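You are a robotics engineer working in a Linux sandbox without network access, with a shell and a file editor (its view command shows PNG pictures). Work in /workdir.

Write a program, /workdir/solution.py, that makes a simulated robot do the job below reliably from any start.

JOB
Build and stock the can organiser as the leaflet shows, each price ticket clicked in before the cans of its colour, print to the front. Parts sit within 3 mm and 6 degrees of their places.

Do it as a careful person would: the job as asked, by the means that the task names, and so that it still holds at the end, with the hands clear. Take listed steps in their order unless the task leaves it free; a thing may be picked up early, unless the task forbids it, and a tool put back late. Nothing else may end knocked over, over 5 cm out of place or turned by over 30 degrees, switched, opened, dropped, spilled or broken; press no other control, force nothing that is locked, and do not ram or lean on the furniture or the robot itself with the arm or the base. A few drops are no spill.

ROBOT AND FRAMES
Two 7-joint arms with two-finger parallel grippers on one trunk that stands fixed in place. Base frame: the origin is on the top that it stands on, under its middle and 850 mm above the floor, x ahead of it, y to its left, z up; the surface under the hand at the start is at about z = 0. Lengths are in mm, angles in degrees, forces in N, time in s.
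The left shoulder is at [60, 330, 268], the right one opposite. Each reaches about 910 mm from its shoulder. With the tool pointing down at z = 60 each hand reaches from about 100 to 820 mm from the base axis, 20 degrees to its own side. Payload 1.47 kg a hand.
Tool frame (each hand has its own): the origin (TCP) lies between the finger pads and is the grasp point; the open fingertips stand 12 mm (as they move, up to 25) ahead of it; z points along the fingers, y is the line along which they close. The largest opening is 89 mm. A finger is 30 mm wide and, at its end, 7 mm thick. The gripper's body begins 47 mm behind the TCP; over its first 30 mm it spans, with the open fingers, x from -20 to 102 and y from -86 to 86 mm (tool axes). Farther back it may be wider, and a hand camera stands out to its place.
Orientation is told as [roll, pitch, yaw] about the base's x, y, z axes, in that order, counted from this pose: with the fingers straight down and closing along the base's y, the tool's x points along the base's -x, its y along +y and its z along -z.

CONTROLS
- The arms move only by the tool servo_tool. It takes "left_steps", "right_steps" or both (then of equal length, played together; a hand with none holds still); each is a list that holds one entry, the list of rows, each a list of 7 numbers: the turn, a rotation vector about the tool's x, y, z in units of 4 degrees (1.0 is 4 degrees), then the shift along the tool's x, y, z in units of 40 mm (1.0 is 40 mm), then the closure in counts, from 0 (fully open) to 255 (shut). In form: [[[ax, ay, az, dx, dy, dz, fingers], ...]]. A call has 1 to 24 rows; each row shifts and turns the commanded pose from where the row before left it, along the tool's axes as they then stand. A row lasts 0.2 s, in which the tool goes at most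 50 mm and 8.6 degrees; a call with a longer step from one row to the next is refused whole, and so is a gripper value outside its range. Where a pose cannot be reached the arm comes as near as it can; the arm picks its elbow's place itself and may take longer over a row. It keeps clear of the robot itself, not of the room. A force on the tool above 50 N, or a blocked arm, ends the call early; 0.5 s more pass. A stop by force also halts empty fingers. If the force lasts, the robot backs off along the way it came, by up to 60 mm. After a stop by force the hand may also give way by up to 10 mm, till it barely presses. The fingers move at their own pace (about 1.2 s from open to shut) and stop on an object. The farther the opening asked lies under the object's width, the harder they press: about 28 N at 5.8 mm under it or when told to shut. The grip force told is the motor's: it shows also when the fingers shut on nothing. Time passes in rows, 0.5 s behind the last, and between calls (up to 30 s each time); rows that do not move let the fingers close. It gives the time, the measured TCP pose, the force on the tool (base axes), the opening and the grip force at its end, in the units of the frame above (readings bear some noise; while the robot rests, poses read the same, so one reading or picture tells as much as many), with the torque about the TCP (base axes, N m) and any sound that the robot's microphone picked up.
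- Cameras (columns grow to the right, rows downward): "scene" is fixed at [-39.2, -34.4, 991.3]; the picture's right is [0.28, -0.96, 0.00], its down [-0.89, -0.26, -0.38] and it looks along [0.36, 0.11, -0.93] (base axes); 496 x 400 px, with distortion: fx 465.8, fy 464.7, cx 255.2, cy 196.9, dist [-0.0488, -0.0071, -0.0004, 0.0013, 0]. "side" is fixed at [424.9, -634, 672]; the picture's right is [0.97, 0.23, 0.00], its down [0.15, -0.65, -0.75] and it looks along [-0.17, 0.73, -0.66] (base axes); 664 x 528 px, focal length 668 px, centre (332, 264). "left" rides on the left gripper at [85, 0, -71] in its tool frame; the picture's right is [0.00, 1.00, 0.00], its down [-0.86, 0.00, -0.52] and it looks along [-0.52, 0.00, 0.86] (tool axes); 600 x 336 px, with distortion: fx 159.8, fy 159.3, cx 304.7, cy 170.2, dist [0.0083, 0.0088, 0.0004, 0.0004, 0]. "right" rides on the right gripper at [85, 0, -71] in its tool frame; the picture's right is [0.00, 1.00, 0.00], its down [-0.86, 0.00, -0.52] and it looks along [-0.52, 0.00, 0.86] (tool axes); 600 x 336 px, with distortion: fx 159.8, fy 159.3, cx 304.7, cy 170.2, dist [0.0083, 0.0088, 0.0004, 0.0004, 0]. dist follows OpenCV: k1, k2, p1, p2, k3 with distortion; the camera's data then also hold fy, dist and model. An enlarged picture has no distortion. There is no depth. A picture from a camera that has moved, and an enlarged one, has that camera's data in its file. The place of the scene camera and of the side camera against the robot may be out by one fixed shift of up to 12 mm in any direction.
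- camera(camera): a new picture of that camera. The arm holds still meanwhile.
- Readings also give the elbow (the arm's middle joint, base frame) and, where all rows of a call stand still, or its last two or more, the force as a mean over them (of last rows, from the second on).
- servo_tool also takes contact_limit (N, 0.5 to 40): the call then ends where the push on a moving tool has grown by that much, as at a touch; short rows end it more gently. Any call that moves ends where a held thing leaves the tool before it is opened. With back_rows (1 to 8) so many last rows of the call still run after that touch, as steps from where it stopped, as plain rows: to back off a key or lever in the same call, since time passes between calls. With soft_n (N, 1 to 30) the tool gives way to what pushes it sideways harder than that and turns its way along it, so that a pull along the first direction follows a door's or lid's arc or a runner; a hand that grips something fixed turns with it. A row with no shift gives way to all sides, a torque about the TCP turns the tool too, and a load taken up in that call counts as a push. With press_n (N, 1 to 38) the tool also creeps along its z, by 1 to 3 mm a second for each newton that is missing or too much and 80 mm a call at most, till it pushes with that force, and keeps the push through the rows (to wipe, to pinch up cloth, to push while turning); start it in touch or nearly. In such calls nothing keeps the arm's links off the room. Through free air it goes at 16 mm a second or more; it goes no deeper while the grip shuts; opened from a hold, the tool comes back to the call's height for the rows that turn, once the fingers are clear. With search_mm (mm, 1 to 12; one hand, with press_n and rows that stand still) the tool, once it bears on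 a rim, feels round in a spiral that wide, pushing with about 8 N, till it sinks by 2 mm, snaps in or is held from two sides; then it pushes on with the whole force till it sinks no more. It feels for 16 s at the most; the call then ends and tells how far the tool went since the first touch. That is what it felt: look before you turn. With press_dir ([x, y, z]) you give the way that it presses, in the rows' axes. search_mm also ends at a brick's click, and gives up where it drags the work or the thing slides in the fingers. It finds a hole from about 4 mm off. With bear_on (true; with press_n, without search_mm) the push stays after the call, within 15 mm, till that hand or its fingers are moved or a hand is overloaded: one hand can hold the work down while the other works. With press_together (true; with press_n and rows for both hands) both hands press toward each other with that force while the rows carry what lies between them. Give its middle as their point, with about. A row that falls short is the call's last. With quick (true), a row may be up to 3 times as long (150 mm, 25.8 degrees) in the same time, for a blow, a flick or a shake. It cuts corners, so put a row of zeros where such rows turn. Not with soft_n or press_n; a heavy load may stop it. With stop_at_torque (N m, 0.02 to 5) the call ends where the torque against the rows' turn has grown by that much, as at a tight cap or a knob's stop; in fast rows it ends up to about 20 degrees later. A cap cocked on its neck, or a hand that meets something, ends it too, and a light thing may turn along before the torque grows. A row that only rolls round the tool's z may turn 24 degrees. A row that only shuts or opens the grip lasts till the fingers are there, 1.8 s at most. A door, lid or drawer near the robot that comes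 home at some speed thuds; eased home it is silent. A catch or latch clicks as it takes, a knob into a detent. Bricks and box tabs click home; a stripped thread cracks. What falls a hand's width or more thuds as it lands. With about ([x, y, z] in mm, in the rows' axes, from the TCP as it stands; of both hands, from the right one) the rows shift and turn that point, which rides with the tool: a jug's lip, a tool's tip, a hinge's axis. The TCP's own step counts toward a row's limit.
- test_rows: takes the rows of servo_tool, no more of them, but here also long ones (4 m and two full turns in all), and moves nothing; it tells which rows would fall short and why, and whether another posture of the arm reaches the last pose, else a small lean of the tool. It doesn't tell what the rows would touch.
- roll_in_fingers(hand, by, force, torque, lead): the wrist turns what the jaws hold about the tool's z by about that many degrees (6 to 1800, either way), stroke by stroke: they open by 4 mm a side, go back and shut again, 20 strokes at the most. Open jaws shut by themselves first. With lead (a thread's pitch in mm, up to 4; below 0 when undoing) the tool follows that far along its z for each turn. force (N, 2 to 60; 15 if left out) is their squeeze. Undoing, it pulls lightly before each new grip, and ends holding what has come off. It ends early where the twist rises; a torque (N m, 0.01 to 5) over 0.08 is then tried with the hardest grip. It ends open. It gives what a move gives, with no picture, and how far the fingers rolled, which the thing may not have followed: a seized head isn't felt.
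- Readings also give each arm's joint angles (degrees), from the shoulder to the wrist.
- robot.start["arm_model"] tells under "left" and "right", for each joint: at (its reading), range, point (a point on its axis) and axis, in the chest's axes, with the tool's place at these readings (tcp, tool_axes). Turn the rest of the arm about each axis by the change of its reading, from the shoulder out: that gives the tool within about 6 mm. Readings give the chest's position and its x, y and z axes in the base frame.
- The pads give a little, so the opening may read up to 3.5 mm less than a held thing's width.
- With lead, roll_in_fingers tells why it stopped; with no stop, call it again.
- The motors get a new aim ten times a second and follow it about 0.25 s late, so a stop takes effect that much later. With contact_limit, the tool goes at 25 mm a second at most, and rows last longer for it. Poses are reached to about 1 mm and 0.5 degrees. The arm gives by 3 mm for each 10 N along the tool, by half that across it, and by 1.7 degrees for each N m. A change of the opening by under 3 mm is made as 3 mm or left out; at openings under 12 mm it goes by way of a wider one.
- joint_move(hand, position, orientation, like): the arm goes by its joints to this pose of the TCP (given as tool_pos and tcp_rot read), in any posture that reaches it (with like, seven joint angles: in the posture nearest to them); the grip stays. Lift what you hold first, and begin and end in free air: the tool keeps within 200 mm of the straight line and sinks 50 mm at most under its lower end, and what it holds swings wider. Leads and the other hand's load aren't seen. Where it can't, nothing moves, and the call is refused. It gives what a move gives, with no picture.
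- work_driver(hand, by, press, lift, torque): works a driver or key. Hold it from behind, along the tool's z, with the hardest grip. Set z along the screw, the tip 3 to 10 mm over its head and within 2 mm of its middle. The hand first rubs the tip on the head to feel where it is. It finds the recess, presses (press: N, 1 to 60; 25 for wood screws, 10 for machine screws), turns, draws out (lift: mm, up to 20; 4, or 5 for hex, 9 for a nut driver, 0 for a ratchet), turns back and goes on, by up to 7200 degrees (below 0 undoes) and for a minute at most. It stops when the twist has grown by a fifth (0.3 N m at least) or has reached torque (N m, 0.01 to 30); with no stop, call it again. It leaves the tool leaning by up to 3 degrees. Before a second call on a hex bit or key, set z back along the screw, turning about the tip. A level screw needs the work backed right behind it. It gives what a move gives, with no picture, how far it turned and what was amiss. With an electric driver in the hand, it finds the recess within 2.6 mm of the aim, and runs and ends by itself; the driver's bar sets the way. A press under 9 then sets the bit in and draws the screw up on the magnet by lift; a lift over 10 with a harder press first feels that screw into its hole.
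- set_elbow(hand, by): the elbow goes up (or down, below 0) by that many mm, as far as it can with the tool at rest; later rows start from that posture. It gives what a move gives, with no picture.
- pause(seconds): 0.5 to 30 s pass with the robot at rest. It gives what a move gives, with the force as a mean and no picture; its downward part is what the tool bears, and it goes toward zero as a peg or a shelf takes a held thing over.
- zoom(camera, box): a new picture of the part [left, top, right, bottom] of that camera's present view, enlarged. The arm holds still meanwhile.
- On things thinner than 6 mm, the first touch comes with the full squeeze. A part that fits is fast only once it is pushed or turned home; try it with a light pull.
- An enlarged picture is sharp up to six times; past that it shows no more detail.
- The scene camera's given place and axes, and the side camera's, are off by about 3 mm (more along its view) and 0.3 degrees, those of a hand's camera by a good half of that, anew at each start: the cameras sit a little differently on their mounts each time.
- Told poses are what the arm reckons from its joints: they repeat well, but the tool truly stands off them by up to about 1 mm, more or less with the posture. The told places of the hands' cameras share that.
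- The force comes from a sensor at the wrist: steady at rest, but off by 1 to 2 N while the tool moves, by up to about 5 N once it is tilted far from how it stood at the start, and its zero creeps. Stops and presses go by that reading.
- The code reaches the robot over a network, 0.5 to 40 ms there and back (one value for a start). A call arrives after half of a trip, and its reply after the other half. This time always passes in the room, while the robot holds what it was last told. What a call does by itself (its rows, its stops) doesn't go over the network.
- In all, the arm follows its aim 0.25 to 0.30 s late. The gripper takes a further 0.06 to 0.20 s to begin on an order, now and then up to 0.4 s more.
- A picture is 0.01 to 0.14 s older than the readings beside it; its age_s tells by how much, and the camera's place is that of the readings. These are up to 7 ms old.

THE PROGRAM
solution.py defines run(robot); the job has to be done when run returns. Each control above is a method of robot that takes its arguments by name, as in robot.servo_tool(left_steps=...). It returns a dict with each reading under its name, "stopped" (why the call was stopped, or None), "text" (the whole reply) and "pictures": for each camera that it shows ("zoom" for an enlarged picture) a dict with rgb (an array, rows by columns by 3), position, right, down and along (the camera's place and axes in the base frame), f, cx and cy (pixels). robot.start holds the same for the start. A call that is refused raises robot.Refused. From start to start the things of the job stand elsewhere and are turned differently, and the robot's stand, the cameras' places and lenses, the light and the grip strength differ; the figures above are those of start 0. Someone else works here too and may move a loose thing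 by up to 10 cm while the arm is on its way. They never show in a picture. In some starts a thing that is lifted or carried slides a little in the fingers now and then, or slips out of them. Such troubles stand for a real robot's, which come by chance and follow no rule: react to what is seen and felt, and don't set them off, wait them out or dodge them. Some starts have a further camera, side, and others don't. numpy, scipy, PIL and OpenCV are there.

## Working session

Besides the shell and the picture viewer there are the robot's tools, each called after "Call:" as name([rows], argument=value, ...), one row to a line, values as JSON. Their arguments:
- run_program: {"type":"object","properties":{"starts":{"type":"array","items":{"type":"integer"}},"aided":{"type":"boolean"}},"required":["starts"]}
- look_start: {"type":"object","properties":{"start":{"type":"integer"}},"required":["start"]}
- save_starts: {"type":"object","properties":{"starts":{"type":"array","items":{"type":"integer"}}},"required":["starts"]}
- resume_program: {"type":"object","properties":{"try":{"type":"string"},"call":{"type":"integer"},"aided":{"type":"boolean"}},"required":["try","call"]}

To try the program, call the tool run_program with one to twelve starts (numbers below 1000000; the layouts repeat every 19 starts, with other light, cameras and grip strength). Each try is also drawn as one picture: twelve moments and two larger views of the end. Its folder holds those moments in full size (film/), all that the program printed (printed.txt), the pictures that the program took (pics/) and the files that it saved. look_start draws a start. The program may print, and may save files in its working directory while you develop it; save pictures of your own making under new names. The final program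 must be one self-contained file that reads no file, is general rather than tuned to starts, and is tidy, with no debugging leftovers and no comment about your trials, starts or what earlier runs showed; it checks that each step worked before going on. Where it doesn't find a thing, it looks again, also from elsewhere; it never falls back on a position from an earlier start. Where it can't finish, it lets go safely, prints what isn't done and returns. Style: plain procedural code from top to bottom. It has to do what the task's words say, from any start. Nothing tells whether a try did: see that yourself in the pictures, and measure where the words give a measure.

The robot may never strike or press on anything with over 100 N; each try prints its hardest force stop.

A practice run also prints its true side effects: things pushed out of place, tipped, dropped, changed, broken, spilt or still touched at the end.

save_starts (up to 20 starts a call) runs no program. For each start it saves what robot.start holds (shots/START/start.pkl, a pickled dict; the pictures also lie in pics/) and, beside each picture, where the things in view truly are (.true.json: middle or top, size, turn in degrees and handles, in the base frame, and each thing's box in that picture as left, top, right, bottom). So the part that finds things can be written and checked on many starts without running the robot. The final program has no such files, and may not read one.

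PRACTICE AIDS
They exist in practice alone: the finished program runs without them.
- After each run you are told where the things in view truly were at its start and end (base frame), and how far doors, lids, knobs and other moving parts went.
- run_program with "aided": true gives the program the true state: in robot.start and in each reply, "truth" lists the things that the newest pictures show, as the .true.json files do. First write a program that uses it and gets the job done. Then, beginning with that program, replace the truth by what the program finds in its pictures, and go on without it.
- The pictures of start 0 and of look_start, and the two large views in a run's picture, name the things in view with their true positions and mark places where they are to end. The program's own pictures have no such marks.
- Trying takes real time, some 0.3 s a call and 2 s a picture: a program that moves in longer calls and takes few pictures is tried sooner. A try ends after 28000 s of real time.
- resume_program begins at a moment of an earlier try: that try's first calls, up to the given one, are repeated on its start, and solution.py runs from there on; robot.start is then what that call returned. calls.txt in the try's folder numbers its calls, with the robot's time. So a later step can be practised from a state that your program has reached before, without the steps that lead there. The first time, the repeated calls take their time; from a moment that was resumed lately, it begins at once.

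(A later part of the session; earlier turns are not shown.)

```bash
cd /workdir && cat src/e_job.py | sed -n '1,520p'
```

```text
# ---------------------------------------------------------------------------------------------
# Finding the things

def new_part(kind, colour, pose):
    return SimpleNamespace(kind=kind, colour=colour, pose=pose, step=None, spotted=False, misses=0, stuck=0)


def move_base(cell, pose):
    """Note a new pose of the base, and of all that stands in it."""
    for part in cell.parts:
        if part.step is not None:
            part.pose = pose @ inverse(cell.base) @ part.pose
    cell.base = pose


def views_over(cell, point, size, height=330, ahead=30):
    """Views from above of a place, one after the other, each from elsewhere."""
    hands = [hand for hand in HANDS if not cell.held[other(hand)]]
    for hand in sorted(hands, key=lambda name: np.linalg.norm(point - SHOULDERS[name])):
        for side in (0, 180, 90, -90):
            poses = [upright(*point[:2], height, side + yaw) @ shift(ahead + x) @ DOWN
                     for yaw in (0, 30, -30) for x in (0, -30, 40)]
            if hover(cell, hand, poses):
                yield hand, look(cell, hand, shift(*point), size)


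def find_rack(cell):
    """Find the rack with the plates. It also tells where the furniture stands."""
    slots = [(kind, colour, upright(x, y, 0, yaw)) for kind, colour, x, y, yaw in RACK_SLOTS]
    edges = np.concatenate([carried(slot, top_edges(kind, colour)) for kind, colour, slot in slots])
    middle = np.array([330, 380, CARRIER_TOP])
    for camera in ("right", "left", "scene"):
        view = look(cell, camera, shift(*middle), (420, 600, 60))
        for pose, _ in search(view, edges, middle, 200, np.arange(-12, 13, 2), 2):
            parts = [new_part(kind, colour, pose @ slot) for kind, colour, slot in slots]
            move, share = fit_parts(covered_by(view, parts), pose, parts)
            log(cell, "rack", camera, move @ pose, share)  # DEV
            if share > 0.5:
                cell.parts += [new_part(part.kind, part.colour, move @ part.pose) for part in parts]
                cell.carriers["rack"] = move @ pose @ shift(z=-CARRIER_TOP)
                cell.anchor = cell.carriers["rack"][:3, 3]
                return
    raise RuntimeError("the rack with the plates was not found")


def spot_base(cell, view, middle, radius):
    """Look for the base in one view, however it is turned. Returns whether it was there."""
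    slots = [edge_points(transform(slot, rectangle(*SLOT_SIZE)), "black", 4) for slot in empty_slots(cell)]
    built = [part for part in cell.parts if part.step is not None]
    tops = [carried(seat_pose(np.eye(4), part.step), top_edges(part.kind, part.colour))
            for part in built if part.kind != "can"]
    edges = np.concatenate([edge_points(rectangle(*BASE_SIZE[:2]), "black", 8)] + slots + tops)
    fits = []
    for pose, _ in search(view, edges, middle, radius, np.arange(0, 360, 2), 3):
        moved = [imagine(part, pose=seat_pose(pose, part.step)) for part in built]
        fits.append(fit_base(cell, covered_by(view, moved), pose))
    pose, share = max(fits, key=lambda fit: fit[1])
    log(cell, "base spotted", pose, [fit[1] for fit in fits])  # DEV
    if share > 0.55:
        move_base(cell, pose)
    return share > 0.55


def find_base(cell):
    middle = cell.anchor + (-20, -250, 0) if cell.base is None else cell.base[:3, 3] * (1, 1, 0)
    middle, size = middle + (0, 0, BASE_SIZE[2]), (400, 400, 0)
    if not spot_base(cell, look(cell, cell.active, shift(*middle), size), middle, 150):
        if not any(spot_base(cell, view, middle, 170) for _, view in views_over(cell, middle, size)):
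            raise RuntimeError("the base was not found")


def calibrate(cell, hand):
    """Learn how a hand's camera sits on its mount, from two views of the base."""
    views, yaws = [], np.arange(0, 360, 30)
    for _ in range(4):
        poses = [upright(*cell.base[:2, 3], 200, yaw) @ shift(out) @ DOWN for yaw in yaws for out in (20, -20)]
        if not hover(cell, hand, poses):
            break
        view = look(cell, hand, cell.base, (*BASE_SIZE[:2], 0))
        pose, share = fit_base(cell, view, cell.base, (9, 3, 1.2))
        log(cell, "calibration view", hand, pose, share)  # DEV
        if share < 0.6 or views and apart(pose, cell.base)[0] > 8:
            views = []
            find_base(cell)
            continue
        move_base(cell, pose)
        views.append(view)
        if len(views) == 2:
            cell.corrections[hand] = camera_correction(views, cell.base, empty_slots(cell))
            log(cell, "correction", cell.corrections[hand][:3, 3], apart(np.eye(4), cell.corrections[hand])[1])  # DEV
            return
        now = yaw_of(tool_pose(cell, hand) @ DOWN)
        yaws = [yaw for yaw in range(0, 360, 30) if abs(wrapped(yaw - now)) > 110]


def missing(cell, kind):
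    """The colours of the parts of a kind whose whereabouts are not known."""
    colours = [step[1] for step in LEAFLET if step[0] == kind]
    for part in cell.parts:
        if part.kind == kind:
            colours.remove(part.colour)
    return colours


def confirm(cell, hand, part, least):
    """Zoom in on a place where a can or ticket seems to stand, and note it if its outline fits this well."""
    width, _, height = SIZES[part.kind]
    if not is_clear(cell, part):
        return
    view = look(cell, hand, part.pose, (width + 20, width + 20, height))
    if part.kind == "can":
        part.pose, score = fit_can(view, part.pose)
        colour = can_colour(view, part.pose)
    else:
        move, score = fit_parts(view, part.pose, [part])
        part.pose = move @ part.pose
        colour = ticket_colour(view, part.pose)
    log(cell, "  confirm", part.kind, part.colour, part.pose, score, colour, getattr(view, "note", None))  # DEV
    if score > least and is_clear(cell, part) and colour in missing(cell, part.kind) and part.colour in (colour, None):
        cell.parts.append(new_part(part.kind, colour, part.pose))


def find_stock(cell):
    """Find the cans and tickets whose whereabouts are not known."""
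    middle = cell.anchor + TRAY_FROM_RACK + (0, 0, CARRIER_TOP)
    row = middle + (TICKET_ROW, 0, 0)
    for hand, view in views_over(cell, middle + (0, 0, 50), (270, 270, 0)):
        for pose, score in search(view, rim_edges(RIM_RADII[::2]), middle, 220, count=10, grain=1.5, lines=True):
            if missing(cell, "can") and score > 0.3:
                confirm(cell, hand, new_part("can", None, pose), 0.26)
        for colour in missing(cell, "ticket"):
            # Any shadow can pass for the black ticket, so that is looked for last, in a row with the others.
            if colour == "black" and len(missing(cell, "ticket")) > 1:
                continue
            in_row = [(part.pose @ shift(side * TICKET_PITCH), 0.25) for part in cell.parts for side in (1, -1)
                      if part.kind == "ticket" and colour == "black"]
            spotted = search(view, top_edges("ticket", colour), row, 130, np.arange(-180, 0, 4), 3)
            for pose, least in in_row + [(pose, 0.8 if in_row else 0.55) for pose, _ in spotted]:
                if colour in missing(cell, "ticket"):
                    confirm(cell, hand, new_part("ticket", colour, pose), least)
        if len(cell.parts) == len(LEAFLET):
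            tickets = np.array([part.pose for part in cell.parts if part.kind == "ticket"])
            x, y = np.median(tickets[:, :2, 3], 0)
            cell.carriers["tray"] = upright(x, y, 0, np.median(yaw_of(tickets)) + 90) @ shift(-TICKET_ROW)
            return
    raise RuntimeError("not all cans and tickets were found")


def survey(cell):
    """Find all the things of the job, and calibrate both hand cameras."""
    raised = cell.aim["right"].copy()
    raised[[0, 2], 3] = 380, 370
    servo(cell, "right", (raised, 45))
    find_rack(cell)
    cell.rest = {hand: rest_posture(cell, hand) for hand in HANDS}
    find_base(cell)
    calibrate(cell, "right")
    find_stock(cell)
    calibrate(cell, "left")


def follow_carrier(cell, view, part, radius=0):
    """Note how the rack or the tray that a part came in has moved, by what still stands in it."""
    name = "rack" if part.kind in PLATES else "tray"
    carrier = cell.carriers[name]
    group = [item for item in cell.parts if item.step is None and is_over(carrier, middle_of(item))]
    members = [item for item in group if item.kind != "can" and stands(item)]
    if not members or not is_over(carrier, middle_of(part)):
        return
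    middle = shift(*np.mean([item.pose[:2, 3] for item in members], 0), CARRIER_TOP)
    move, share = fit_parts(view, middle, members)
    if share < 0.6 and radius:
        tops = [carried(levelled(inverse(middle) @ item.pose), top_edges(item.kind, item.colour))
                for item in members]
        (pose, _), = search(view, np.concatenate(tops), middle[:3, 3], radius, range(-60, 61, 2))
        moved = [new_part(item.kind, item.colour, pose @ inverse(middle) @ item.pose) for item in members]
        move, share = fit_parts(covered_by(imagine(view, covers=[]), moved), pose, moved)
        move = move @ pose @ inverse(middle)
    log(cell, "  carrier", apart(move @ middle, middle), share, verbose=not radius)  # DEV
    if share > 0.5:
        for item in [item for item in group if item is not part] + [part]:
            item.pose = move @ item.pose
        cell.vacated = [(kind, move @ slot if is_over(carrier, slot[:3, 3]) else slot)
                        for kind, slot in cell.vacated]
        cell.carriers[name] = move @ carrier


def find_sheet(cell):
    """Measure where the leaflet stands, so that a hand can fetch what has fallen close to it."""
    on_stand = turn("y", -SHEET_SLOPE) @ shift(SHEET_SIZE[0] / 2)
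    edges = carried(on_stand, edge_points(rectangle(*SHEET_SIZE[:2]), "white", 8))
    edges = edges[edges[:, 2] < 250]
    feet = [shift(*cell.anchor + (x, y, 5)) for x, y in product((155, 180), range(-340, -200, 40))]
    for _, view in islice(views_over(cell, cell.anchor + (70, -270, 0), (500, 600, 0)), 3):
        fits = [fit_pose([view], foot, lambda *_: edges, (30, 30, 0, 0, 0, 4), (20, 10, 4, 2)) for foot in feet]
        foot, share = max(fits, key=lambda fit: fit[1])
        in_view = len(measure_edges(view, foot, edges, 2)[0]) / len(edges)
        log(cell, "sheet", shift(*-cell.anchor) @ foot, share, in_view)  # DEV
        if share > 0.75 and in_view > 0.55:
            cell.sheet = foot @ on_stand
            return


def find_again(cell, part, last=None):
    """Look from several sides for a part that has gone from its place, or fell on its way from there."""
    log(cell, "LOST", part.kind, part.colour, part.pose, last, cell.heard)  # DEV
    cell.parts = [item for item in cell.parts if item is not part]
    if cell.sheet is None:
        find_sheet(cell)
    if last is None:
        for _, view in islice(views_over(cell, part.pose[:3, 3], (440, 440, 60)), 1):
            follow_carrier(cell, view, part, 130)
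    first = part.pose[:2, 3]
    last = first if last is None else last[:2]
    places = list(np.linspace(last, first, int(np.ceil(np.linalg.norm(last - first) / 150)) + 1))
    everywhere = product(np.linspace(110, cell.anchor[0] + 190, 4), cell.anchor[1] + np.linspace(100, -650, 6))
    spot, level, height = (spot_can, 110, 330) if part.kind == "can" else (spot_part, CARRIER_TOP, 240)
    for place in places + sorted(everywhere, key=lambda other_place: np.linalg.norm(other_place - last)):
        middle = np.r_[place, level]
        views = [view for _, view in islice(views_over(cell, middle, (260, 260, 40), height, -30), 4)]
        pose = spot(cell, views, part, middle) if len(views) > 1 else None
        if pose is not None:
            part.pose, part.spotted = pose, True
            cell.parts.append(part)
            return
    raise RuntimeError(f"a {part.colour} {part.kind} was not found again")


def measure_part(view, part):
    """Where a view shows a part that is about where it should be, or None."""
    if not stands(part):
        pose, share = fit_freely([view], part, part.pose, (2.5, 1.2), (1, 1, 1, 0.5, 0.5, 0.5))
        view.share = share  # DEV
        return pose if share > 0.45 else None
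    if part.kind == "can":
        pose, share = fit_can(view, part.pose)
        view.share = share  # DEV
        return pose if share > 0.28 else None
    # A plate may lean either way in its slot.
    fits = [fit_freely([view], part, levelled(part.pose) @ turn("x", lean), (5, 2.5, 1.2), (9, 9, 0, 3, 0, 9))
            for lean in ((0,) if part.kind == "ticket" else (0, 4.5, -4.5))]
    pose, share = fits[0] if fits[0][1] > 0.9 else max(fits, key=lambda fit: fit[1])
    view.share = share  # DEV
    return pose if share > (0.55 if apart(pose, part.pose)[0] < 6 else 0.85) else None


def see_part(cell, part):
    """Measure a part afresh from above. Returns whether it is still about where it was."""
    width, _, height = SIZES[part.kind]
    depth = 150 if "stop" in part.kind and stands(part) and part.step is None else 60
    view = look(cell, cell.active, part.pose, (width + 30, depth, height))
    if part.kind in PLATES and stands(part) and part.step is None:
        follow_carrier(cell, view, part)
    pose = measure_part(view, part)
    log(cell, "  seen", pose, view.share, pose is not None and apart(pose, part.pose), pose is not None and tilt_of(pose), truth(cell, part, pose))  # DEV
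    if pose is None:
        return False
    part.pose = pose
    if part.kind == "ticket" and shows_print(view, pose) not in (facing(view, pose) > 0, None):
        part.pose = pose @ turn("z", 180)
        log(cell, "PRINT FLIPPED")  # DEV
    return True


def see_load(cell, hand):
    """Measure how a part that is pinched by two edges sits in the fingers, since it may have swung there."""
    held, tool = cell.held[hand], tool_pose(cell, hand)
    part, pinch = held.part, tool @ shift(z=fingertip(held.width) - 4)
    view = look(imagine(cell, parts=[]), hand, part.pose @ shift(z=-20), np.add(SIZES[part.kind], (20, 60, 30)))
    fits = []
    for angle in sorted(range(-60, 61, 10), key=abs):
        swung = imagine(part, pose=pinch @ turn("y", angle) @ inverse(pinch) @ part.pose)
        move, share = fit_parts(view, pinch, [swung], (4, 0.5, 2, 1, 6, 2))
        fits.append((move @ swung.pose, share - 0.1 * bool(angle)))
    pose, share = max(fits, key=lambda fit: fit[1])
    log(cell, "  in hand", apart(pose, part.pose), share, "was", truth(cell, part), "now", truth(cell, part, pose), tilt_of(part.pose), tilt_of(pose), [fit[1] for fit in fits])  # DEV
    if share > 0.55:
        part.pose, held.in_hand = pose, inverse(tool) @ pose


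def see_slot(cell, kind, slot):
    """The pose of an empty place in the rack or the tray, measured afresh by its slots if it has any."""
    edges = [edge_points(rectangle(*SLOT_SIZE) + (tab, 0, 0), "black", 1.5) for tab in TABS[kind]]
    if not edges:
        return slot
    view = look(cell, cell.active, slot, (SIZES[kind][0] + 30, 60, 0))
    pose, share = fit_pose([view], slot, lambda *_: np.concatenate(edges), (9, 9, 0, 0, 0, 2), (8, 3, 1.2))
    log(cell, "  slot", pose, apart(pose, slot), share)  # DEV
    return pose if share > 0.7 else slot


def see_base(cell):
    """Measure the base afresh from above. Returns whether it is still about where it was."""
    view = look(cell, cell.active, cell.base, (*BASE_SIZE[:2], 60))
    pose, share = fit_base(cell, view, cell.base)
    log(cell, "  base", pose, "moved", apart(pose, cell.base), share, verbose=share > 0.6)  # DEV
    if share > 0.45:
        move_base(cell, pose)
    return share > 0.45


# ---------------------------------------------------------------------------------------------
# Handling one part

def shut_on(cell, hand, width):
    """Shut the fingers. Returns whether they have met something of this width."""
    # The fingertips advance as they close, so they go all the way only once they have met it.
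    for gap in (width - 9, 0):
        set_fingers(cell, hand, gap)
        log(cell, "  grip", reading(cell, hand, "finger_gap"), reading(cell, hand, "contact_force"), verbose=True)  # DEV
        if abs(reading(cell, hand, "finger_gap") - width) > (2.5 if width < 9 else 4):
            return False
    return True


def come_down(cell, hand, goal, clear, beyond):
    """Come down to a pose, feeling the way over the last stretch and a little beyond.

    Returns how far short of the pose that ended, or None if the arm could not follow.
    """
    way = way_in(goal)
    near = shift(*way * clear) @ goal
    height = max(cell.aim[hand][2, 3] - near[2, 3], 0)
    caution = {} if cell.margins == MARGINS[0] else {"contact_limit": 15}
    stopped = (servo(cell, hand, (shift(z=height) @ near, 20), (near, 35), **caution)
               or servo(cell, hand, (shift(*way * -beyond) @ goal, 4), contact_limit=7))
    if not stopped and apart(tool_pose(cell, hand), cell.aim[hand])[0] > 3 + beyond:
        log(cell, "FELL SHORT", tool_pose(cell, hand), cell.aim[hand])  # DEV
        return None
    return (tool_pose(cell, hand) - goal)[:3, 3] @ way


def rise(cell, hand, height, way=(0, 0, 1)):
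    start = cell.aim[hand]
    clear = shift(*np.multiply(way, 14)) @ start
    return servo(cell, hand, (clear, 7), (shift(z=height - 14) @ clear, 35))


def press_down(cell, hand, rows, **options):
    down = tool_pose(cell, hand)[:3, :3].T @ (0, 0, -1)
    stopped = servo_rows(cell, hand, np.zeros((rows, 6)), press_dir=down.tolist(), **options)
    cell.aim[hand] = tool_pose(cell, hand)
    log(cell, "   pressed", options, cell.aim[hand][:3, 3], reading(cell, hand, "contact_force"), cell.heard)  # DEV
    return stopped or ""


def approach(cell, plan, gap):
    """Bring a hand over a part and measure that afresh. Returns whether the plan still fits it."""
    part, before = plan.part, plan.part.pose
    take_turn(cell, plan.hand)
    set_fingers(cell, plan.hand, gap)
    if not arrive(cell, plan.hand, plan.posture):
        return False
    # A part that has just been seen from several sides may be hidden from this one.
    spotted, part.spotted = part.spotted, False
    if not see_part(cell, part) and stands(part) and not spotted:
        if part.step is None:
            find_again(cell, part)
        else:
            find_base(cell)
        return False
    turned = apart(before, part.pose)[1]
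    if part.kind != "can" or not stands(part):
        return turned < 15
    # A can may be gripped however it is turned, but its label is worth one new plan.
    plan.grasp = turn("z", yaw_of(before) - yaw_of(part.pose)) @ plan.grasp
    part.misses += int(turned > 7)
    return turned <= 7 or part.misses > 1


def drag(cell, plan):
    """Push or draw a fallen part along with the shut fingertips, and see where it lies then."""
    hand, part, press = plan.hand, plan.part, plan.stroke.press
    if not approach(cell, plan, 0):
        return
    over, before = cell.aim[hand], middle_of(part)
    goal = grasp_frame(part) @ plan.grasp if press else shift(z=-carry_height(cell, part)) @ over
    above = come_down(cell, hand, goal, 30, 15 if press else 0)
    start = tool_pose(cell, hand)
    log(cell, "  on the part", above, reading(cell, hand, "contact_force"))  # DEV
    if above is not None and above < 20 and press:
        press_down(cell, hand, 5, press_n=press, bear_on=True)
        for pose in [shift(*spot) @ cell.aim[hand] for spot in plan.stroke.path[1:]]:
            if np.linalg.norm(reading(cell, hand, "contact_force")[:2]) < press:
                servo(cell, hand, (pose, 2), press_n=press, press_dir=(-start[2, :3]).tolist(), bear_on=True)
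    elif above is not None and above < 2:
        servo(cell, hand, (shift(*plan.stroke.path[-1]) @ cell.aim[hand], 4), contact_limit=7)
    end = cell.aim[hand] = tool_pose(cell, hand)
    log(cell, "  dragged", (end - start)[:3, 3], reading(cell, hand, "contact_force"))  # DEV
    rise(cell, hand, over[2, 3] - end[2, 3])
    servo(cell, hand, (over, 35))
    find_again(cell, part, before + (end - start)[:3, 3])
    part.misses = 0
    if np.linalg.norm(middle_of(part) - before) < 10:
        cell.failed[hand] += list(postures(hand, over))
        part.stuck += 1


def grip(cell, plan):
    """Take hold of a part. Returns whether the fingers have it."""
    hand, part, width = plan.hand, plan.part, grip_width(plan.part.kind, plan.grasp)
    if not approach(cell, plan, open_gap(width)):
        return False
    over, goal = cell.aim[hand], grasp_frame(part) @ plan.grasp
    # To pinch a fallen part by its edges, the fingertips first feel for the ground beside it.
    by_edges = width > 9 and part.kind != "can" and not stands(part)
    above = come_down(cell, hand, goal, 36, 6 * by_edges)
    log(cell, "  reached", above, reading(cell, hand, "contact_force"), verbose=stands(part))  # DEV
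    if above is not None and above < 3:
        if by_edges:
            servo(cell, hand, (shift(*way_in(goal) * 1.2) @ tool_pose(cell, hand), 3))
        if shut_on(cell, hand, width):
            missed = (inverse(goal) @ tool_pose(cell, hand))[:3, 3] * (1, 0, 1)
            cell.held[hand], part.misses = held_part(part, plan.grasp @ shift(*missed)), 0
            return True
    log(cell, "GRIP FAILED", above, tool_pose(cell, hand), reading(cell, hand, "finger_gap"))  # DEV
    set_fingers(cell, hand, open_gap(width))
    rise(cell, hand, over[2, 3] - cell.aim[hand][2, 3], way_in(goal))
    part.misses += 1
    if not stands(part) or part.misses > 2 and part.step is None:
        cell.failed[hand] += list(postures(hand, over))
        find_again(cell, part, middle_of(part))
    elif above is None:
        cell.failed[hand].append(plan.posture)
    return False


def let_go(cell, hand):
    """Take the weight off the hand, open it, and rise."""
    held = cell.held[hand]
    if reading(cell, hand, "contact_force")[2] > 1.5:
        eased = cell.aim[hand].copy()
        eased[2, 3] = tool_pose(cell, hand)[2, 3] + 0.5
        servo(cell, hand, (eased, 5))
    log(cell, "  let go", reading(cell, hand, "contact_force"), verbose=True)  # DEV
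    set_fingers(cell, hand, release_gap(held.width))
    cell.held[hand] = None
    rise(cell, hand, carry_height(cell, held.part))


def hand_over(cell, seat):
    """Pass the held part to the other hand, which takes it by a better grasp."""
    giver, taker = active_first(cell)
    held, plan = cell.held[giver], plan_hand_over(cell, seat)
    if plan is None:
        raise RuntimeError(f"no hand can bring the {held.part.kind} to its place")
    taking = held_part(held.part, plan.grasp)
    set_fingers(cell, taker, open_gap(taking.width))
    offered = plan.pose @ inverse(held.in_hand)
    if not arrive(cell, giver, plan.postures[giver]) or servo(cell, giver, (offered, 20)):
        return
    goal = held.part.pose @ plan.grasp
    if holds(cell, giver) and arrive(cell, taker, plan.postures[taker]):
        if not servo(cell, taker, (goal @ shift(z=-40), 15)):
            servo(cell, taker, (goal, 4), contact_limit=7)
        log(cell, "  taker", (inverse(goal) @ tool_pose(cell, taker))[:3, 3], truth(cell, held.part))  # DEV
        if apart(tool_pose(cell, taker), goal)[0] < 3 and shut_on(cell, taker, taking.width):
            cell.held, cell.active = {giver: None, taker: taking}, taker
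        empty = other(cell.active)
        set_fingers(cell, empty, release_gap(held.width) if empty == giver else open_gap(taking.width))
        servo(cell, empty, (cell.aim[empty] @ shift(z=-30), 7), (cell.aim[empty] @ shift(z=-70), 20))
        log(cell, "HANDED OVER", cell.active == taker)  # DEV
    take_turn(cell, cell.active)


def is_caught(cell, hand):
    """Feel whether the tabs of the held part are in their slots: there they cannot be moved aside."""
    held, bottom = cell.held[hand], tool_pose(cell, hand)[2, 3]
    aside = held.part.pose[:3, 0 if held.part.kind == "divider" else 1] * (7, 7, 0)
    # Friction would pass for a slot, so the hand first rises until the part has really come clear.
    for _ in range(4):
        if tool_pose(cell, hand)[2, 3] < bottom + 1:
            servo(cell, hand, (shift(z=2.5) @ cell.aim[hand], 5))
    start = cell.aim[hand] = tool_pose(cell, hand)
    caught = servo(cell, hand, (shift(*aside) @ start, 1), contact_limit=4) is not None
    log(cell, "  caught", caught, tool_pose(cell, hand)[:3, 3] - start[:3, 3], reading(cell, hand, "contact_force"))  # DEV
    servo(cell, hand, (start, 5), (shift(z=bottom - start[2, 3]) @ start, 3))
    return caught


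def find_slot(cell, hand, goal):
    """Bring the tabs of a part that is held by its faces into their slots, rubbing round for them if need be."""
    along = unit((goal @ cell.held[hand].in_hand)[:3, 0] * (1, 1, 0))
    # The part may have slid sideways in the fingers.
    for offset in (0, 5, -5, 10, -10):
        aim = shift(*along * offset) @ goal
        above = come_down(cell, hand, aim, TAB_DEPTH + SAG + 6, 12)
        log(cell, "  down", above, offset, reading(cell, hand, "contact_force"), cell.heard)  # DEV
        if above is None or not holds(cell, hand):
            return False
        # A part that stops too high either stands on the rim or has slid down in the fingers.
        if above > 2.5 and (above < 7.5 or is_caught(cell, hand)):
            press_down(cell, hand, 3, press_n=10)
        elif above > 2.5 and "sank" not in press_down(cell, hand, 2, press_n=12, search_mm=4):
            if holds(cell, hand) and "snap" not in cell.heard and not is_caught(cell, hand):
                rise(cell, hand, 14)
                continue
        return holds(cell, hand)
    return False


def tap_for_slot(cell, hand, goal):
    """Bring the tab of a part that is held by its ends into its slot. It is tapped about: rubbed, it would swing."""
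    axes = (goal @ cell.held[hand].in_hand)[:3, :2]
    for offset in sorted(product((0, 1.3, -1.3), np.linspace(-4.2, 4.2, 7)), key=np.linalg.norm):
        above = come_down(cell, hand, shift(*axes @ offset) @ goal, TAB_DEPTH + SAG + 6, 12)
        log(cell, "  down", above, offset, reading(cell, hand, "contact_force"), cell.heard, (inverse(goal) @ tool_pose(cell, hand))[:2, 3])  # DEV
        if above is None or not holds(cell, hand):
            return False
        if "snap" in cell.heard or above < 2.5:
            return True
        if above < 5 or is_caught(cell, hand):
            press_down(cell, hand, 3, press_n=10)
            return holds(cell, hand)
    return False


def click_home(cell, hand):
```

```bash
cd /workdir && sed -n '520,830p' src/e_job.py; cat src/c_move.py
```

```text
def click_home(cell, hand):
    """Press the held ticket down until it clicks, or at least holds against a light pull."""
    for force in (14, 22, 32):
        if "snap" not in cell.heard and holds(cell, hand):
            press_down(cell, hand, 5, press_n=force)
    if "snap" in cell.heard or not holds(cell, hand):
        return "snap" in cell.heard
    servo(cell, hand, (shift(z=0.5) @ tool_pose(cell, hand), 3))
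    return servo(cell, hand, (shift(z=5) @ cell.aim[hand], 0.5), contact_limit=3) is not None


def insert(cell, hand, seat, click):
    """Lower the held part into a place. Returns whether it went home."""
    goal = seat @ inverse(cell.held[hand].in_hand)
    cell.heard = []
    if cell.held[hand].part.kind == "can":
        above = come_down(cell, hand, goal, 100, 12)
        log(cell, "  down", above, reading(cell, hand, "contact_force"), cell.heard)  # DEV
        return above is not None and above < SAG + 5 and holds(cell, hand)
    feel = find_slot if cell.held[hand].width < 9 else tap_for_slot
    return feel(cell, hand, goal) and (not click or click_home(cell, hand))


def deliver(cell, step, stopover, fallen):
    """Carry the held part to its seat, or to a stopover, and put it in. Returns False if it slips out."""
    part, misses = cell.held[cell.active].part, 0
    for _ in range(9):
        hand, held, seat = cell.active, cell.held[cell.active], seat_pose(cell.base, step)
        if not holds(cell, hand):
            return False
        if part.kind != "can" and held.width > 9 and (fallen or misses):
            see_load(cell, hand)
        # A fallen can is first stood on the tray, where it can be measured and taken from above.
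        on_tray = free_slots(cell, part) if fallen and part.kind == "can" and stopover is None else []
        on_tray.sort(key=lambda slot: np.linalg.norm(slot[:3, 3] - SHOULDERS[other(hand)]))
        plan = None if on_tray else plan_delivery(cell, hand, held, seat if stopover is None else stopover)
        if plan is None or misses == 2:
            slots = stopovers(cell, part, seat) if in_reach(cell, part, seat) else free_slots(cell, part)
            slots = (slot for slot in slots if plan_delivery(cell, hand, held, slot))
            stopover, misses = next(slots, None) if tilt_of(held.in_hand @ DOWN) < 50 else None, 0
            log(cell, "NO DELIVERY", stopover)  # DEV
            if stopover is None and plan is None:
                hand_over(cell, on_tray[0] if on_tray else seat)
        elif not arrive(cell, hand, plan.posture):
            continue
        elif stopover is None and not see_base(cell):
            find_base(cell)
        else:
            look(cell, hand, part.pose, (90, 90, 50)) if "truth" in cell.readings else None  # DEV
            log(cell, "  load", truth(cell, part))  # DEV
            over = cell.aim[hand]
            place = seat_pose(cell.base, step) if stopover is None else see_slot(cell, part.kind, stopover)
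            seat = place @ turn("z", plan.spin)
            if insert(cell, hand, seat, click=part.kind == "ticket" and stopover is None):
                let_go(cell, hand)
                part.pose, part.step = seat, step if stopover is None else None
                return True
            if not holds(cell, hand):
                let_go(cell, hand)
                return False
            rise(cell, hand, over[2, 3] - cell.aim[hand][2, 3])
            misses += 1
    raise RuntimeError(f"the {part.kind} does not go into its place")


# ---------------------------------------------------------------------------------------------
# The job

def misfit(cell, part, pose):
    """How far the middle of a part at this pose is from where it belongs."""
    middle = shift(z=SIZES[part.kind][2] / 2)
    return apart(pose @ middle, seat_pose(cell.base, part.step) @ middle)[0]


def overhang(cell, part, pose):
    """How far the top of a plate at this pose stands behind its slot, or before it."""
    top = transform(pose, [(0, 0, SIZES[part.kind][2])])
    return transform(inverse(seat_pose(cell.base, part.step)), top)[0, 1]


def is_off(cell, part, pose, limit=1.6):
    """Whether a can stands too far aside, or a plate leans in its slot."""
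    if part.kind == "can":
        return misfit(cell, part, pose) > limit
    return part.kind in PLATES and abs(overhang(cell, part, pose)) > 1.45 * limit


def look_from_behind(cell, part):
    """Bring a camera over a part in the organiser, from where the cans hide least. Returns whether it did."""
    poses = [upright(*part.pose[:2, 3], 250, yaw_of(cell.base) + yaw) @ shift(30) @ DOWN
             for yaw in range(105, 256, 25)]
    return any(hover(cell, hand, poses) for hand in active_first(cell))


def move_can(cell, part):
    """Move a can over to the middle of its place. Returns whether a hand could get at it."""
    plan = plan_transfer(cell, part, part.pose)
    if plan and grip(cell, plan):
        pose = upright(*seat_pose(cell.base, part.step)[:3, 3], yaw_of(part.pose))
        servo(cell, plan.hand, (shift(z=2) @ cell.aim[plan.hand], 2))
        come_down(cell, plan.hand, pose @ inverse(cell.held[plan.hand].in_hand), 2, 5)
        let_go(cell, plan.hand)
        part.pose = pose
    return plan is not None


def push_upright(cell, part):
    """Push a leaning plate upright with the side of the fingers. Returns whether a hand could get at it."""
    seat, gap, stroke, height = seat_pose(cell.base, part.step), 16, 11, 70
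    away = seat[:3, 1] * np.sign(overhang(cell, part, part.pose))
    top = shift(*away * (FINGER_WIDTH / 2 + 2 + stroke)) @ seat @ shift(z=SIZES[part.kind][2] - 10)
    for lean, hand in product((0, 25, -25), active_first(cell)):
        tools = np.array([top @ turn("zy", (spin, lean)) @ DOWN @ shift(z=-fingertip(gap)) for spin in (90, -90)])
        if hover(cell, hand, tools[room_for(obstacles(cell, part), tools, gap) > 1], height):
            break
    else:
        return False
    over = cell.aim[hand]
    beside = shift(z=-height) @ over
    set_fingers(cell, hand, gap)
    above = come_down(cell, hand, beside, 16, 0)
    if above is not None and above < 4:
        servo(cell, hand, (shift(*away * -stroke) @ beside, 1), contact_limit=5)
        log(cell, "  pushed", (tool_pose(cell, hand) - beside)[:3, 3], reading(cell, hand, "contact_force"))  # DEV
        servo(cell, hand, (beside, 3))
    rise(cell, hand, over[2, 3] - cell.aim[hand][2, 3])
    part.pose = seat
    return look_from_behind(cell, part)


def settle(cell, part):
    """Check a part that has been put in, and right it if need be. One that is out of its place is loose again."""
    stocked = any(item.kind == "can" and item.step is not None for item in cell.parts)
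    for tries_left in (3, 2, 1, 0):
        # Once there are cans, they may hide a plate.
        if not see_part(cell, part) and not (stocked and part.kind in PLATES):
            if not see_base(cell):
                find_base(cell)
            find_again(cell, part, part.pose[:3, 3])
        log(cell, "  check", inverse(seat_pose(cell.base, part.step)) @ part.pose, misfit(cell, part, part.pose), overhang(cell, part, part.pose))  # DEV
        backwards = part.kind == "ticket" and apart(part.pose, seat_pose(cell.base, part.step))[1] > 90
        if misfit(cell, part, part.pose) > 7 or backwards or not stands(part):
            log(cell, "OUT OF ITS PLACE")  # DEV
            part.step = None
            return
        if not tries_left or not is_off(cell, part, part.pose):
            return
        log(cell, "RIGHTING", part.step)  # DEV
        righting = move_can if part.kind == "can" else push_upright
        if not righting(cell, part):
            return


def inspect(cell, kinds):
    """Look the organiser over from two sides, and see to the parts of these kinds that seem to be off."""
    parts = [part for part in cell.parts if part.step is not None and part.kind in kinds]
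    measured = []
    for _, view in islice(views_over(cell, cell.base[:3, 3], (230, 230, 111), 270), 2):
        pose, share = fit_base(cell, view, cell.base)
        if share > 0.45:
            move_base(cell, pose)
            measured.append([measure_part(view, part) for part in parts])
            log(cell, "inspect", share, [pose is not None and (misfit if part.kind == "can" else overhang)(cell, part, pose) for part, pose in zip(parts, measured[-1])])  # DEV
    for part, poses in zip(parts, zip(*measured)):
        off = [is_off(cell, part, pose) for pose in poses if pose is not None]
        if (all(off) or any(off) and part.kind in PLATES) and look_from_behind(cell, part):
            log(cell, "suspect", part.step)  # DEV
            settle(cell, part)


def make_room(cell):
    """Slide the base, by the foot of a plate in it, to where the hands can reach all of its places."""
    handles = [part for part in cell.parts if part.step is not None and part.kind in ("tall stop", "divider")]
    goal = cell.base[0, 3] + (best_slide(cell) if handles else 0)
    # The best handle is pulled square to its face, on a line through the middle of the base.
    handles.sort(key=lambda part: abs(part.pose[1, 3] - cell.base[1, 3]) + 100 * abs(part.pose[0, 0]))
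    for handle in handles[:2] * 2:
        slide = goal - cell.base[0, 3]
        if abs(slide) < 8 or handle.step is None:
            continue
        plan = plan_transfer(cell, handle, shift(slide) @ levelled(handle.pose), deeper=SIZES[handle.kind][2] - 47)
        if plan and grip(cell, plan):
            hand, start, before = plan.hand, tool_pose(cell, plan.hand), handle.pose
            servo(cell, hand, (shift(slide + 8 * np.sign(slide)) @ cell.aim[hand], 2), contact_limit=38)
            log(cell, "  slid", tool_pose(cell, hand)[:3, 3] - start[:3, 3], reading(cell, hand, "contact_force"))  # DEV
            servo(cell, hand, (shift(-7 * np.sign(slide)) @ cell.aim[hand], 2))
            move = shift(*(tool_pose(cell, hand) - start)[:2, 3])
            let_go(cell, hand)
            handle.pose = before
            move_base(cell, move @ cell.base)
            if not see_base(cell):
                find_base(cell)
            settle(cell, handle)


def try_step(cell, step):
    """Fetch a part and put it in, or get as far with that as the parts allow."""
    kind, colour = LEAFLET[step][:2]
    plan = plan_step(cell, step)
    if kind in PLATES and (not plan or plan.cost > 22 and stands(plan.part)):
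        make_room(cell)
        plan = plan_step(cell, step)
    if not plan and not any(cell.failed.values()):
        raise RuntimeError(f"no hand can bring a {colour} {kind} to its place")
    if not plan:
        cell.failed = {hand: [] for hand in HANDS}
        return
    part = plan.part
    log(cell, step, part.kind, part.colour, plan.hand, "lean", plan.lean, "cost", plan.cost, "TIGHT" * (cell.margins != MARGINS[0]), plan.stopover)  # DEV
    if plan.stroke:
        drag(cell, plan)
    if plan.stroke or not grip(cell, plan):
        return
    origin, fallen = part.pose, not stands(part)
    if not fallen and all(apart(origin, slot)[0] > 20 for _, slot in cell.vacated):
        cell.vacated.append((kind, levelled(origin)))
    rise(cell, plan.hand, carry_height(cell, part))
    if not deliver(cell, step, plan.stopover, fallen):
        log(cell, "SLIPPED OUT", cell.heard)  # DEV
        last = part.pose[:3, 3]
        cell.held, part.pose = dict.fromkeys(HANDS), origin
        if fallen or np.linalg.norm((last - origin[:3, 3])[:2]) > 20:
            find_again(cell, part, last)
        # A can that falls on the organiser may knock its plates askew.
        if kind == "can" and np.linalg.norm((last - cell.base[:3, 3])[:2]) < 170:
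            inspect(cell, PLATES)
    elif part.step is not None:
        settle(cell, part)


def open_steps(cell):
    done = [part.step for part in cell.parts]
    return [step for step in range(len(LEAFLET)) if step not in done]


def build(cell, end):
    """Do the leaflet's steps before this one, each until its part sits in its place."""
    tries = [0] * end
    while min(open_steps(cell), default=end) < end:
        step = open_steps(cell)[0]
        tries[step] += 1
        if tries[step] > 24:
            raise RuntimeError(f"the {LEAFLET[step][0]} could not be put in")
        try_step(cell, step)


def do_job(cell):
    """Put the plates in and look them over, then the same with the cans and tickets."""
    build(cell, sum(kind in PLATES for kind, *_ in LEAFLET))
    make_room(cell)
    inspect(cell, PLATES)
    build(cell, len(LEAFLET))
    inspect(cell, ("can", "tall stop"))
    build(cell, len(LEAFLET))


def set_down(cell):
    """Put what a hand still holds back where it came from, or else on what is below it."""
    hand, held = cell.active, cell.held[cell.active]
    if held and holds(cell, hand):
        plans = (plan_delivery(cell, hand, held, slot) for slot in free_slots(cell, held.part))
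        over_rack = postures(hand, upright(*cell.anchor[:2] - (0, 130 * (hand == "right")), 230) @ DOWN)
        for posture in [plan.posture for plan in plans if plan] + list(over_rack[:4]):
            if arrive(cell, hand, posture):
                break
        servo(cell, hand, (shift(z=-cell.aim[hand][2, 3]) @ cell.aim[hand], 4), contact_limit=5)
        let_go(cell, hand)
    cell.held = dict.fromkeys(HANDS)


def report(cell):
    crooked = [part.step for part in cell.parts
               if part.step is not None and is_off(cell, part, part.pose, TOLERANCE)]
    undone = [f"{LEAFLET[step][1]} {LEAFLET[step][0]}" for step in sorted(open_steps(cell) + crooked)]
    print("Not in place: " + ", ".join(undone) if undone else "The organiser is built and stocked.")


def new_cell(robot):
    """All that is known about the robot and its surroundings."""
    cell = SimpleNamespace(robot=robot, readings=dict(robot.start), heard=[], active="right", rest={},
                           held=dict.fromkeys(HANDS), counts=dict.fromkeys(HANDS, 0), corrections={},
                           failed={hand: [] for hand in HANDS}, margins=MARGINS[0],
                           anchor=None, sheet=None, carriers={}, base=None, parts=[], vacated=[])
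    cell.aim = {hand: tool_pose(cell, hand) for hand in HANDS}
    cell.mounts = {hand: inverse(cell.aim[hand]) @ camera_pose(robot.start["pictures"][hand]) for hand in HANDS}
    return cell


def run(robot):
    cell = new_cell(robot)
    try:
        survey(cell)
        do_job(cell)
    except Exception as trouble:
        log(cell, "TROUBLE", __import__("traceback").format_exc())  # DEV
        print("Stopped:", trouble)
        set_down(cell)
    for hand in cell.rest:
        if np.abs(joints_of(cell, hand) - cell.rest[hand]).max() > 5:
            travel(cell, hand, cell.rest[hand])
    report(cell)
    log(cell, "end", _time.time() - _T0)  # DEV


# ---------------------------------------------------------------------------------------------
# Moving

def call(cell, control, **arguments):
    """Use one of the robot's controls and keep its readings."""
    reply = getattr(cell.robot, control)(**arguments)
    cell.readings.update(reply)
    cell.heard += [sound for sound in ("snap", "thud") if sound in str(reply.get("heard"))]
    for hand, held in cell.held.items():
        if held:
            held.part.pose = tool_pose(cell, hand) @ held.in_hand
    return reply


def reading(cell, hand, name):
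    return np.array(cell.readings[f"{hand}_{name}"], float)


def joints_of(cell, hand):
    return reading(cell, hand, "joint angles")


def tool_pose(cell, hand):
    return shift(*reading(cell, hand, "tool_pos")) @ turn("xyz", reading(cell, hand, "tcp_rot")) @ DOWN


def holds(cell, hand):
    return reading(cell, hand, "finger_gap") > 0.7 * cell.held[hand].width - 1.3


def counts_for(gap):
    return int(np.clip(round((FULL_GAP - gap) / GAP_PER_COUNT), 0, SHUT))


def servo_rows(cell, hand, rows, **options):
    """Play rows of turn and shift with the fingers as last ordered. Returns why they were stopped."""
    rows = [[*map(float, row), cell.counts[hand]] for row in rows]
    for first in range(0, len(rows), 24):
        reply = call(cell, "servo_tool", **{f"{hand}_steps": [rows[first:first + 24]]}, **options)
        if reply["stopped"]:
            cell.aim[hand] = tool_pose(cell, hand)
            return reply["stopped"]
    return None


def servo(cell, hand, *legs, **options):
    """Move in straight lines. Each leg is a pose and the length of a row on the way to it."""
    rows = []
    for goal, stride in legs:
        step = inverse(cell.aim[hand]) @ goal
        twist = Rotation.from_matrix(step[:3, :3]).as_rotvec()
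        distance, angle = apart(cell.aim[hand], goal)
        count = int(np.ceil(max(distance / stride, angle / 8, 1)))
        for i in range(count):
            along = Rotation.from_rotvec(-twist * i / count).apply(step[:3, 3])
            rows.append(np.r_[np.degrees(twist) / 4, along / 40] / count)
        cell.aim[hand] = goal
    return servo_rows(cell, hand, rows, **options)


def set_fingers(cell, hand, gap):
    if cell.counts[hand] != counts_for(gap):
        cell.counts[hand] = counts_for(gap)
        servo_rows(cell, hand, [np.zeros(6)])


def travel(cell, hand, goal):
    """Bring an arm to a posture on a way that is clear. Returns why it was stopped."""
    corners = route(cell, hand, joints_of(cell, hand), goal)
    if corners is None:
        log(cell, "NO WAY", hand, joints_of(cell, hand), goal)  # DEV
        return "no clear way"
    # Only on short moves does the arm surely keep to the straight line between two postures.
    stops = [joints_of(cell, hand)]
    for corner in corners:
        places = link_frames(hand, np.linspace(stops[-1], corner, 9))[:, 7, :3, 3]
        length = np.linalg.norm(np.diff(places, axis=0), axis=1).sum()
        count = int(max(length / 230, np.abs(corner - stops[-1])[:6].max() / 50)) + 1
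        stops += list(np.linspace(stops[-1], corner, count + 1)[1:])
    for joints in stops[1:]:
        pose = link_frames(hand, joints)[0, 7]
        angles = Rotation.from_matrix((pose @ DOWN)[:3, :3]).as_euler("xyz", degrees=True)
        try:
            reply = call(cell, "joint_move", hand=hand, position=pose[:3, 3].tolist(),
                         orientation=angles.tolist(), like=joints.tolist())
        except cell.robot.Refused as refusal:
            log(cell, "REFUSED", hand, joints, str(refusal)[:200])  # DEV
            return str(refusal)
        cell.aim[hand] = tool_pose(cell, hand) if reply["stopped"] else pose
        if reply["stopped"] or np.abs(joints_of(cell, hand) - joints)[4:].max() > 60:
            return reply["stopped"] or "the arm took another posture"
    return None


def arrive(cell, hand, posture):
    """Travel to a posture, and note it as one to avoid if that fails. Returns whether the arm is there."""
    stopped = travel(cell, hand, posture)
    if stopped and (not cell.held[hand] or holds(cell, hand)):
        cell.failed[hand].append(posture)
    return not stopped


def take_turn(cell, hand):
    """Make room for this arm by sending the other one to its rest."""
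    if np.abs(joints_of(cell, other(hand)) - cell.rest[other(hand)]).max() > 5:
        stopped = travel(cell, other(hand), cell.rest[other(hand)])
        if stopped:
            raise RuntimeError(f"the {other(hand)} arm cannot get out of the way: {stopped}")
        cell.rest[other(hand)] = joints_of(cell, other(hand))
    cell.active = hand


def hover(cell, hand, poses, height=0):
    """Bring a hand this high over the one of these poses that is easiest to take. Returns whether it did."""
    blocks = obstacles(cell)
    idle = arm_as_balls(cell, other(hand), cell.rest[other(hand)])
    options = []
    for pose in poses:
        if tool_gaps(blocks, shift(z=height) @ pose[None], tool_balls(FULL_GAP)).min() > 10:
            joints, cost = stances(blocks, hand, idle, pose, (0, 0, height))
            options += zip(cost + travel_time(joints_of(cell, hand), joints), joints)
    if options:
        take_turn(cell, hand)
    for _, joints in sorted(options, key=lambda option: option[0])[:3]:
        stopped = travel(cell, hand, joints)
        if not stopped or "blocked" in stopped:
            return not stopped
    return False
```

```bash
cd /workdir && cat dev/x_tap.py; cat dev/taps.py; cat dev/sum.py; sed -n '/^def spot_part/,/^def spot_can/p' src/d_see.py
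```

```text
_deliver = deliver
_todo = {}
def _drop(cell, step, mode, stopover):
    rng = _todo["rng"]; hand = cell.active; held = cell.held[hand]; part = held.part
    h = 0
    if mode != "lift":
        plan = plan_delivery(cell, hand, held, seat_pose(cell.base, step) if stopover is None else stopover)
        if not plan: return
        way = route(cell, hand, joints_of(cell, hand), plan.posture)
        if way is None: return
        h = rng.uniform(0.1, 0.9) if mode == "transit" else 1
        pts = np.array([joints_of(cell, hand)] + way)
        travel(cell, hand, np.array([np.interp(h * (len(pts) - 1), range(len(pts)), pts[:, k]) for k in range(7)]))
    over = cell.aim[hand]
    if mode != "transit":
        servo(cell, hand, (shift(z=-rng.uniform(0, carry_height(cell, part) - 16)) @ over, 30))
    low = cell.aim[hand]
    at = shift(*middle_of(part)); a = rng.uniform(0, 2 * np.pi); size = rng.uniform(3, 15) if mode == "transit" else rng.uniform(0, 2)
    servo(cell, hand, (at @ nudge([0, 0, 0, size * np.cos(a), size * np.sin(a), 0]) @ inverse(at) @ low, 30))
    log(cell, "FORCED DROP", mode, h, middle_of(part), tilt_of(part.pose))
    set_fingers(cell, hand, release_gap(held.width))
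    servo(cell, hand, (over, 30))
    set_fingers(cell, hand, 0)


def deliver(cell, step, stopover, fallen):
    mode = None if fallen else _todo.pop(step, None)
    if mode and holds(cell, cell.active):
        _drop(cell, step, mode, stopover); _todo['seen', step] = 1
    return _deliver(cell, step, stopover, fallen)


_survey = survey
def survey(cell):
    _survey(cell)
    rng = _todo["rng"] = np.random.default_rng(int(abs(cell.corrections["left"][0, 3]) * 1000))
    _todo[int(rng.integers(16, 19))] = "transit"


_tap = tap_for_slot
def tap_for_slot(cell, hand, goal):
    rng = _todo["rng"]; step = open_steps(cell)[0]
    if step > 15 and ("seen", step) not in _todo:
        off = rng.uniform((-1.5, -3), (1.5, 3))
        log(cell, "FORCED OFFSET", off)
        goal = shift(*(goal @ cell.held[hand].in_hand)[:3, :2] @ off) @ goal
    _todo["seen", step] = 1
    return _tap(cell, hand, goal)
import glob,re,sys
for f in sorted(glob.glob(f'runs/{sys.argv[1]}*/log.txt')):
    L=open(f,errors='ignore').read().split('\n'); kind=None; seq=[]
    for l in L:
        x=re.sub(r'^\s*\d+ #\d+ (v\d+ )?','',l).strip()
        m=re.match(r'(\d+) (ticket|can|tall stop|low stop|divider)',x)
        if m:
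            if len(seq)>3: print(f[14:-8],' '.join(seq))
            kind=m.group(2); seq=[x.split(' cost')[0][:26].replace('ticket ','').replace('lean ','')] if kind=='ticket' else []
        if kind!='ticket': continue
        if x.startswith('FORCED OFF'): seq.append('OFF'+x[14:])
        if x.startswith('HANDED'): seq.append('H')
        m=re.match(r'down (\S+) (\(.*?\)|\S+) \((.*?)\) \((.*?)\)',x)
        if m: seq.append(m.group(2).replace(' ',',')+'=%s'%m.group(1)+('*' if 'snap' in m.group(4) else ''))
        if x.startswith('caught True'): seq.append('C')
        m=re.match(r"pressed \{'press_n': (\d+).*?\} \((.*?)\) \((.*?)\) \((.*?)\)",x)
        if m: seq.append('P%s(%s)'%(m.group(1),m.group(2))+('*' if 'snap' in m.group(4) else ''))
        if x.startswith('in hand'): seq.append('IH'+x[8:].split(' was')[0])
        if x.startswith('LOST') or x.startswith('STOP'): seq.append(x[:4])
    if len(seq)>3: print(f[14:-8],' '.join(seq))
import sys,glob,re
for d in sorted(glob.glob(f'/workdir/runs/{sys.argv[1]}_*'),key=lambda d:int(d.split('start')[1])):
    L=open(d+'/log.txt').read().splitlines()
    pr=open(d+'/printed.txt').read().strip()[-300:] if glob.glob(d+'/printed.txt') else ''
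    s=int(d.split('start')[1]); print('==',s,'layout',s%19,L[-1].strip(),pr)
    step=''
    for l in L:
        m=re.match(r' *\d+ #\d+ v\d+ (\d+ \w.*?) lean',l)
        if m: step=m.group(1)
        bad=re.search(r'[A-Z]{4}|slid ',l) and '~' not in l
        m=re.search(r'  down (\S+)',l)
        if m and (m.group(1)=='None' or abs(float(m.group(1)))>4): bad=True
        m=re.search(r'load true d\((\S+) (\S+) (\S+)\) yaw (\S+) tilt (\S+)',l)
        if m and 'ticket' not in step and len(sys.argv)>2 and (max(abs(float(m.group(i))) for i in (1,2,3))>3.6 or abs(float(m.group(5)))>3): bad=True
        m=re.search(r'moved \((\S+) ',l)
        if m and float(m.group(1))>6: bad=True
        if bad: print('  ',step,'|',re.sub(' +',' ',l)[:190])
def spot_part(cell, views, part, middle):
    """The pose in which these views show a plate or ticket round a middle, however it lies, or None."""
    # A ticket that has dropped into its seat may be as dark as the base.
    for step in open_steps(cell):
        if LEAFLET[step][:2] == ("ticket", part.colour):
            pose = spot_label(views, seat_pose(cell.base, step))
            if pose is not None:
                log(cell, "spotted in its seat", pose)  # DEV
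                cell.last_fits = [(pose, 1, 1)]  # DEV
                return pose
    spins = (0, 180) if part.kind == "ticket" else (0,)
    fits = [fit_freely(views, part, pose @ turn("z", spin), (2, 1.2))
            for pose in likely_poses(cell, views, part, middle) if is_vacant(cell, part.kind, pose)
            for spin in spins]
    fits.sort(key=lambda fit: -fit[1])
    fits = [fit_at_rest(cell, views, part, pose) for pose in [fit[0] for fit in fits[:10]] + [part.pose]]
    fits = [(pose, share, support(views, part, pose)) for pose, share in fits if is_vacant(cell, part.kind, pose)]
    pose, *scores = max(fits, key=lambda fit: fit[1] + fit[2], default=(part.pose, 0))
    cell.last_fits = sorted(fits, key=lambda fit: -fit[1] - fit[2])  # DEV
    log(cell, "spotted", part.kind, part.colour, pose, scores, "tilt", np.degrees(np.arccos(pose[2, 2])), truth(cell, part, pose), [fit[1:] for fit in cell.last_fits[:8]])  # DEV
    return pose if min(scores) > 0.48 else None


def may_be_can(cell, views, colour, pose):
    """Whether a fallen can has room at this pose, and the views show a sleeve of its colour there."""
    foot, sleeve = (np.concatenate([ring_colours(view, pose, heights) for view in views])
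                    for heights in ((11, 14), (22, 36, 44, 52, 60)))
    ground = obstacles(imagine(cell, anchor=None, parts=[]))
    sunk = gaps(ground, transform(pose[None], [(0, 0, SIZES["can"][2] / 2)]), np.zeros(1)).min() < 10
    if sunk or colour_name(sleeve) != colour or not is_vacant(cell, "can", pose):
        return False
    # An empty lane looks much like a black can, but for the bright foot.
    return colour != "black" or len(foot) > 15 and np.median(foot.min(1)) > 1.8 * np.median(sleeve.min(1))


def spot_fallen_can(cell, views, part, middle):
    """The pose in which these views show a can that lies or leans round a middle, or None."""
    centre = shift(z=(CAN_RINGS[2][0] + CAN_RINGS[4][0]) / 2)
    lie = turn("y", 90) @ inverse(centre)
    edges = carried(lie, can_edges(SimpleNamespace(pose=shift(z=1e4)), lie, part.colour))
    edges[:, 2] = 22 * (edges[:, 2] > 11)
    fits = [(pose @ lie, score) for view, z in product(views, (27, 43, 65, 95))
            for pose, score in search(view, edges, np.r_[middle[:2], z], 130, range(0, 360, 8), 3, grain=3)]

    def best(count):
        likely = [fit for fit in fits if may_be_can(cell, views, part.colour, fit[0])]
        return sorted(likely, key=lambda fit: -fit[1])[:count]

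    # The likeliest poses are improved, at last also with the two ends changed over.
    for count, ways, reaches in ((24, (0,), (8, 4, 2)), (5, (0, 180), (6, 3, 1.5)), (2, (0, 180), (3, 1.2))):
        fits = [fit_freely(views, part, pose @ centre @ turn("y", way) @ inverse(centre), reaches, ROUND)
                for pose, _ in best(count) for way in ways]
    fits = best(2)  # DEV
    log(cell, "fallen can", part.colour, [(middle_of(imagine(part, pose=pose)), tilt_of(pose), share, truth(cell, part, pose), [can_colour(view, pose) for view in views]) for pose, share in fits], verbose=True)  # DEV
    cell.last_fits = fits  # DEV
    return next((pose for pose, share in best(1) if share > 0.47), None)


def spot_can(cell, views, part, middle):
```

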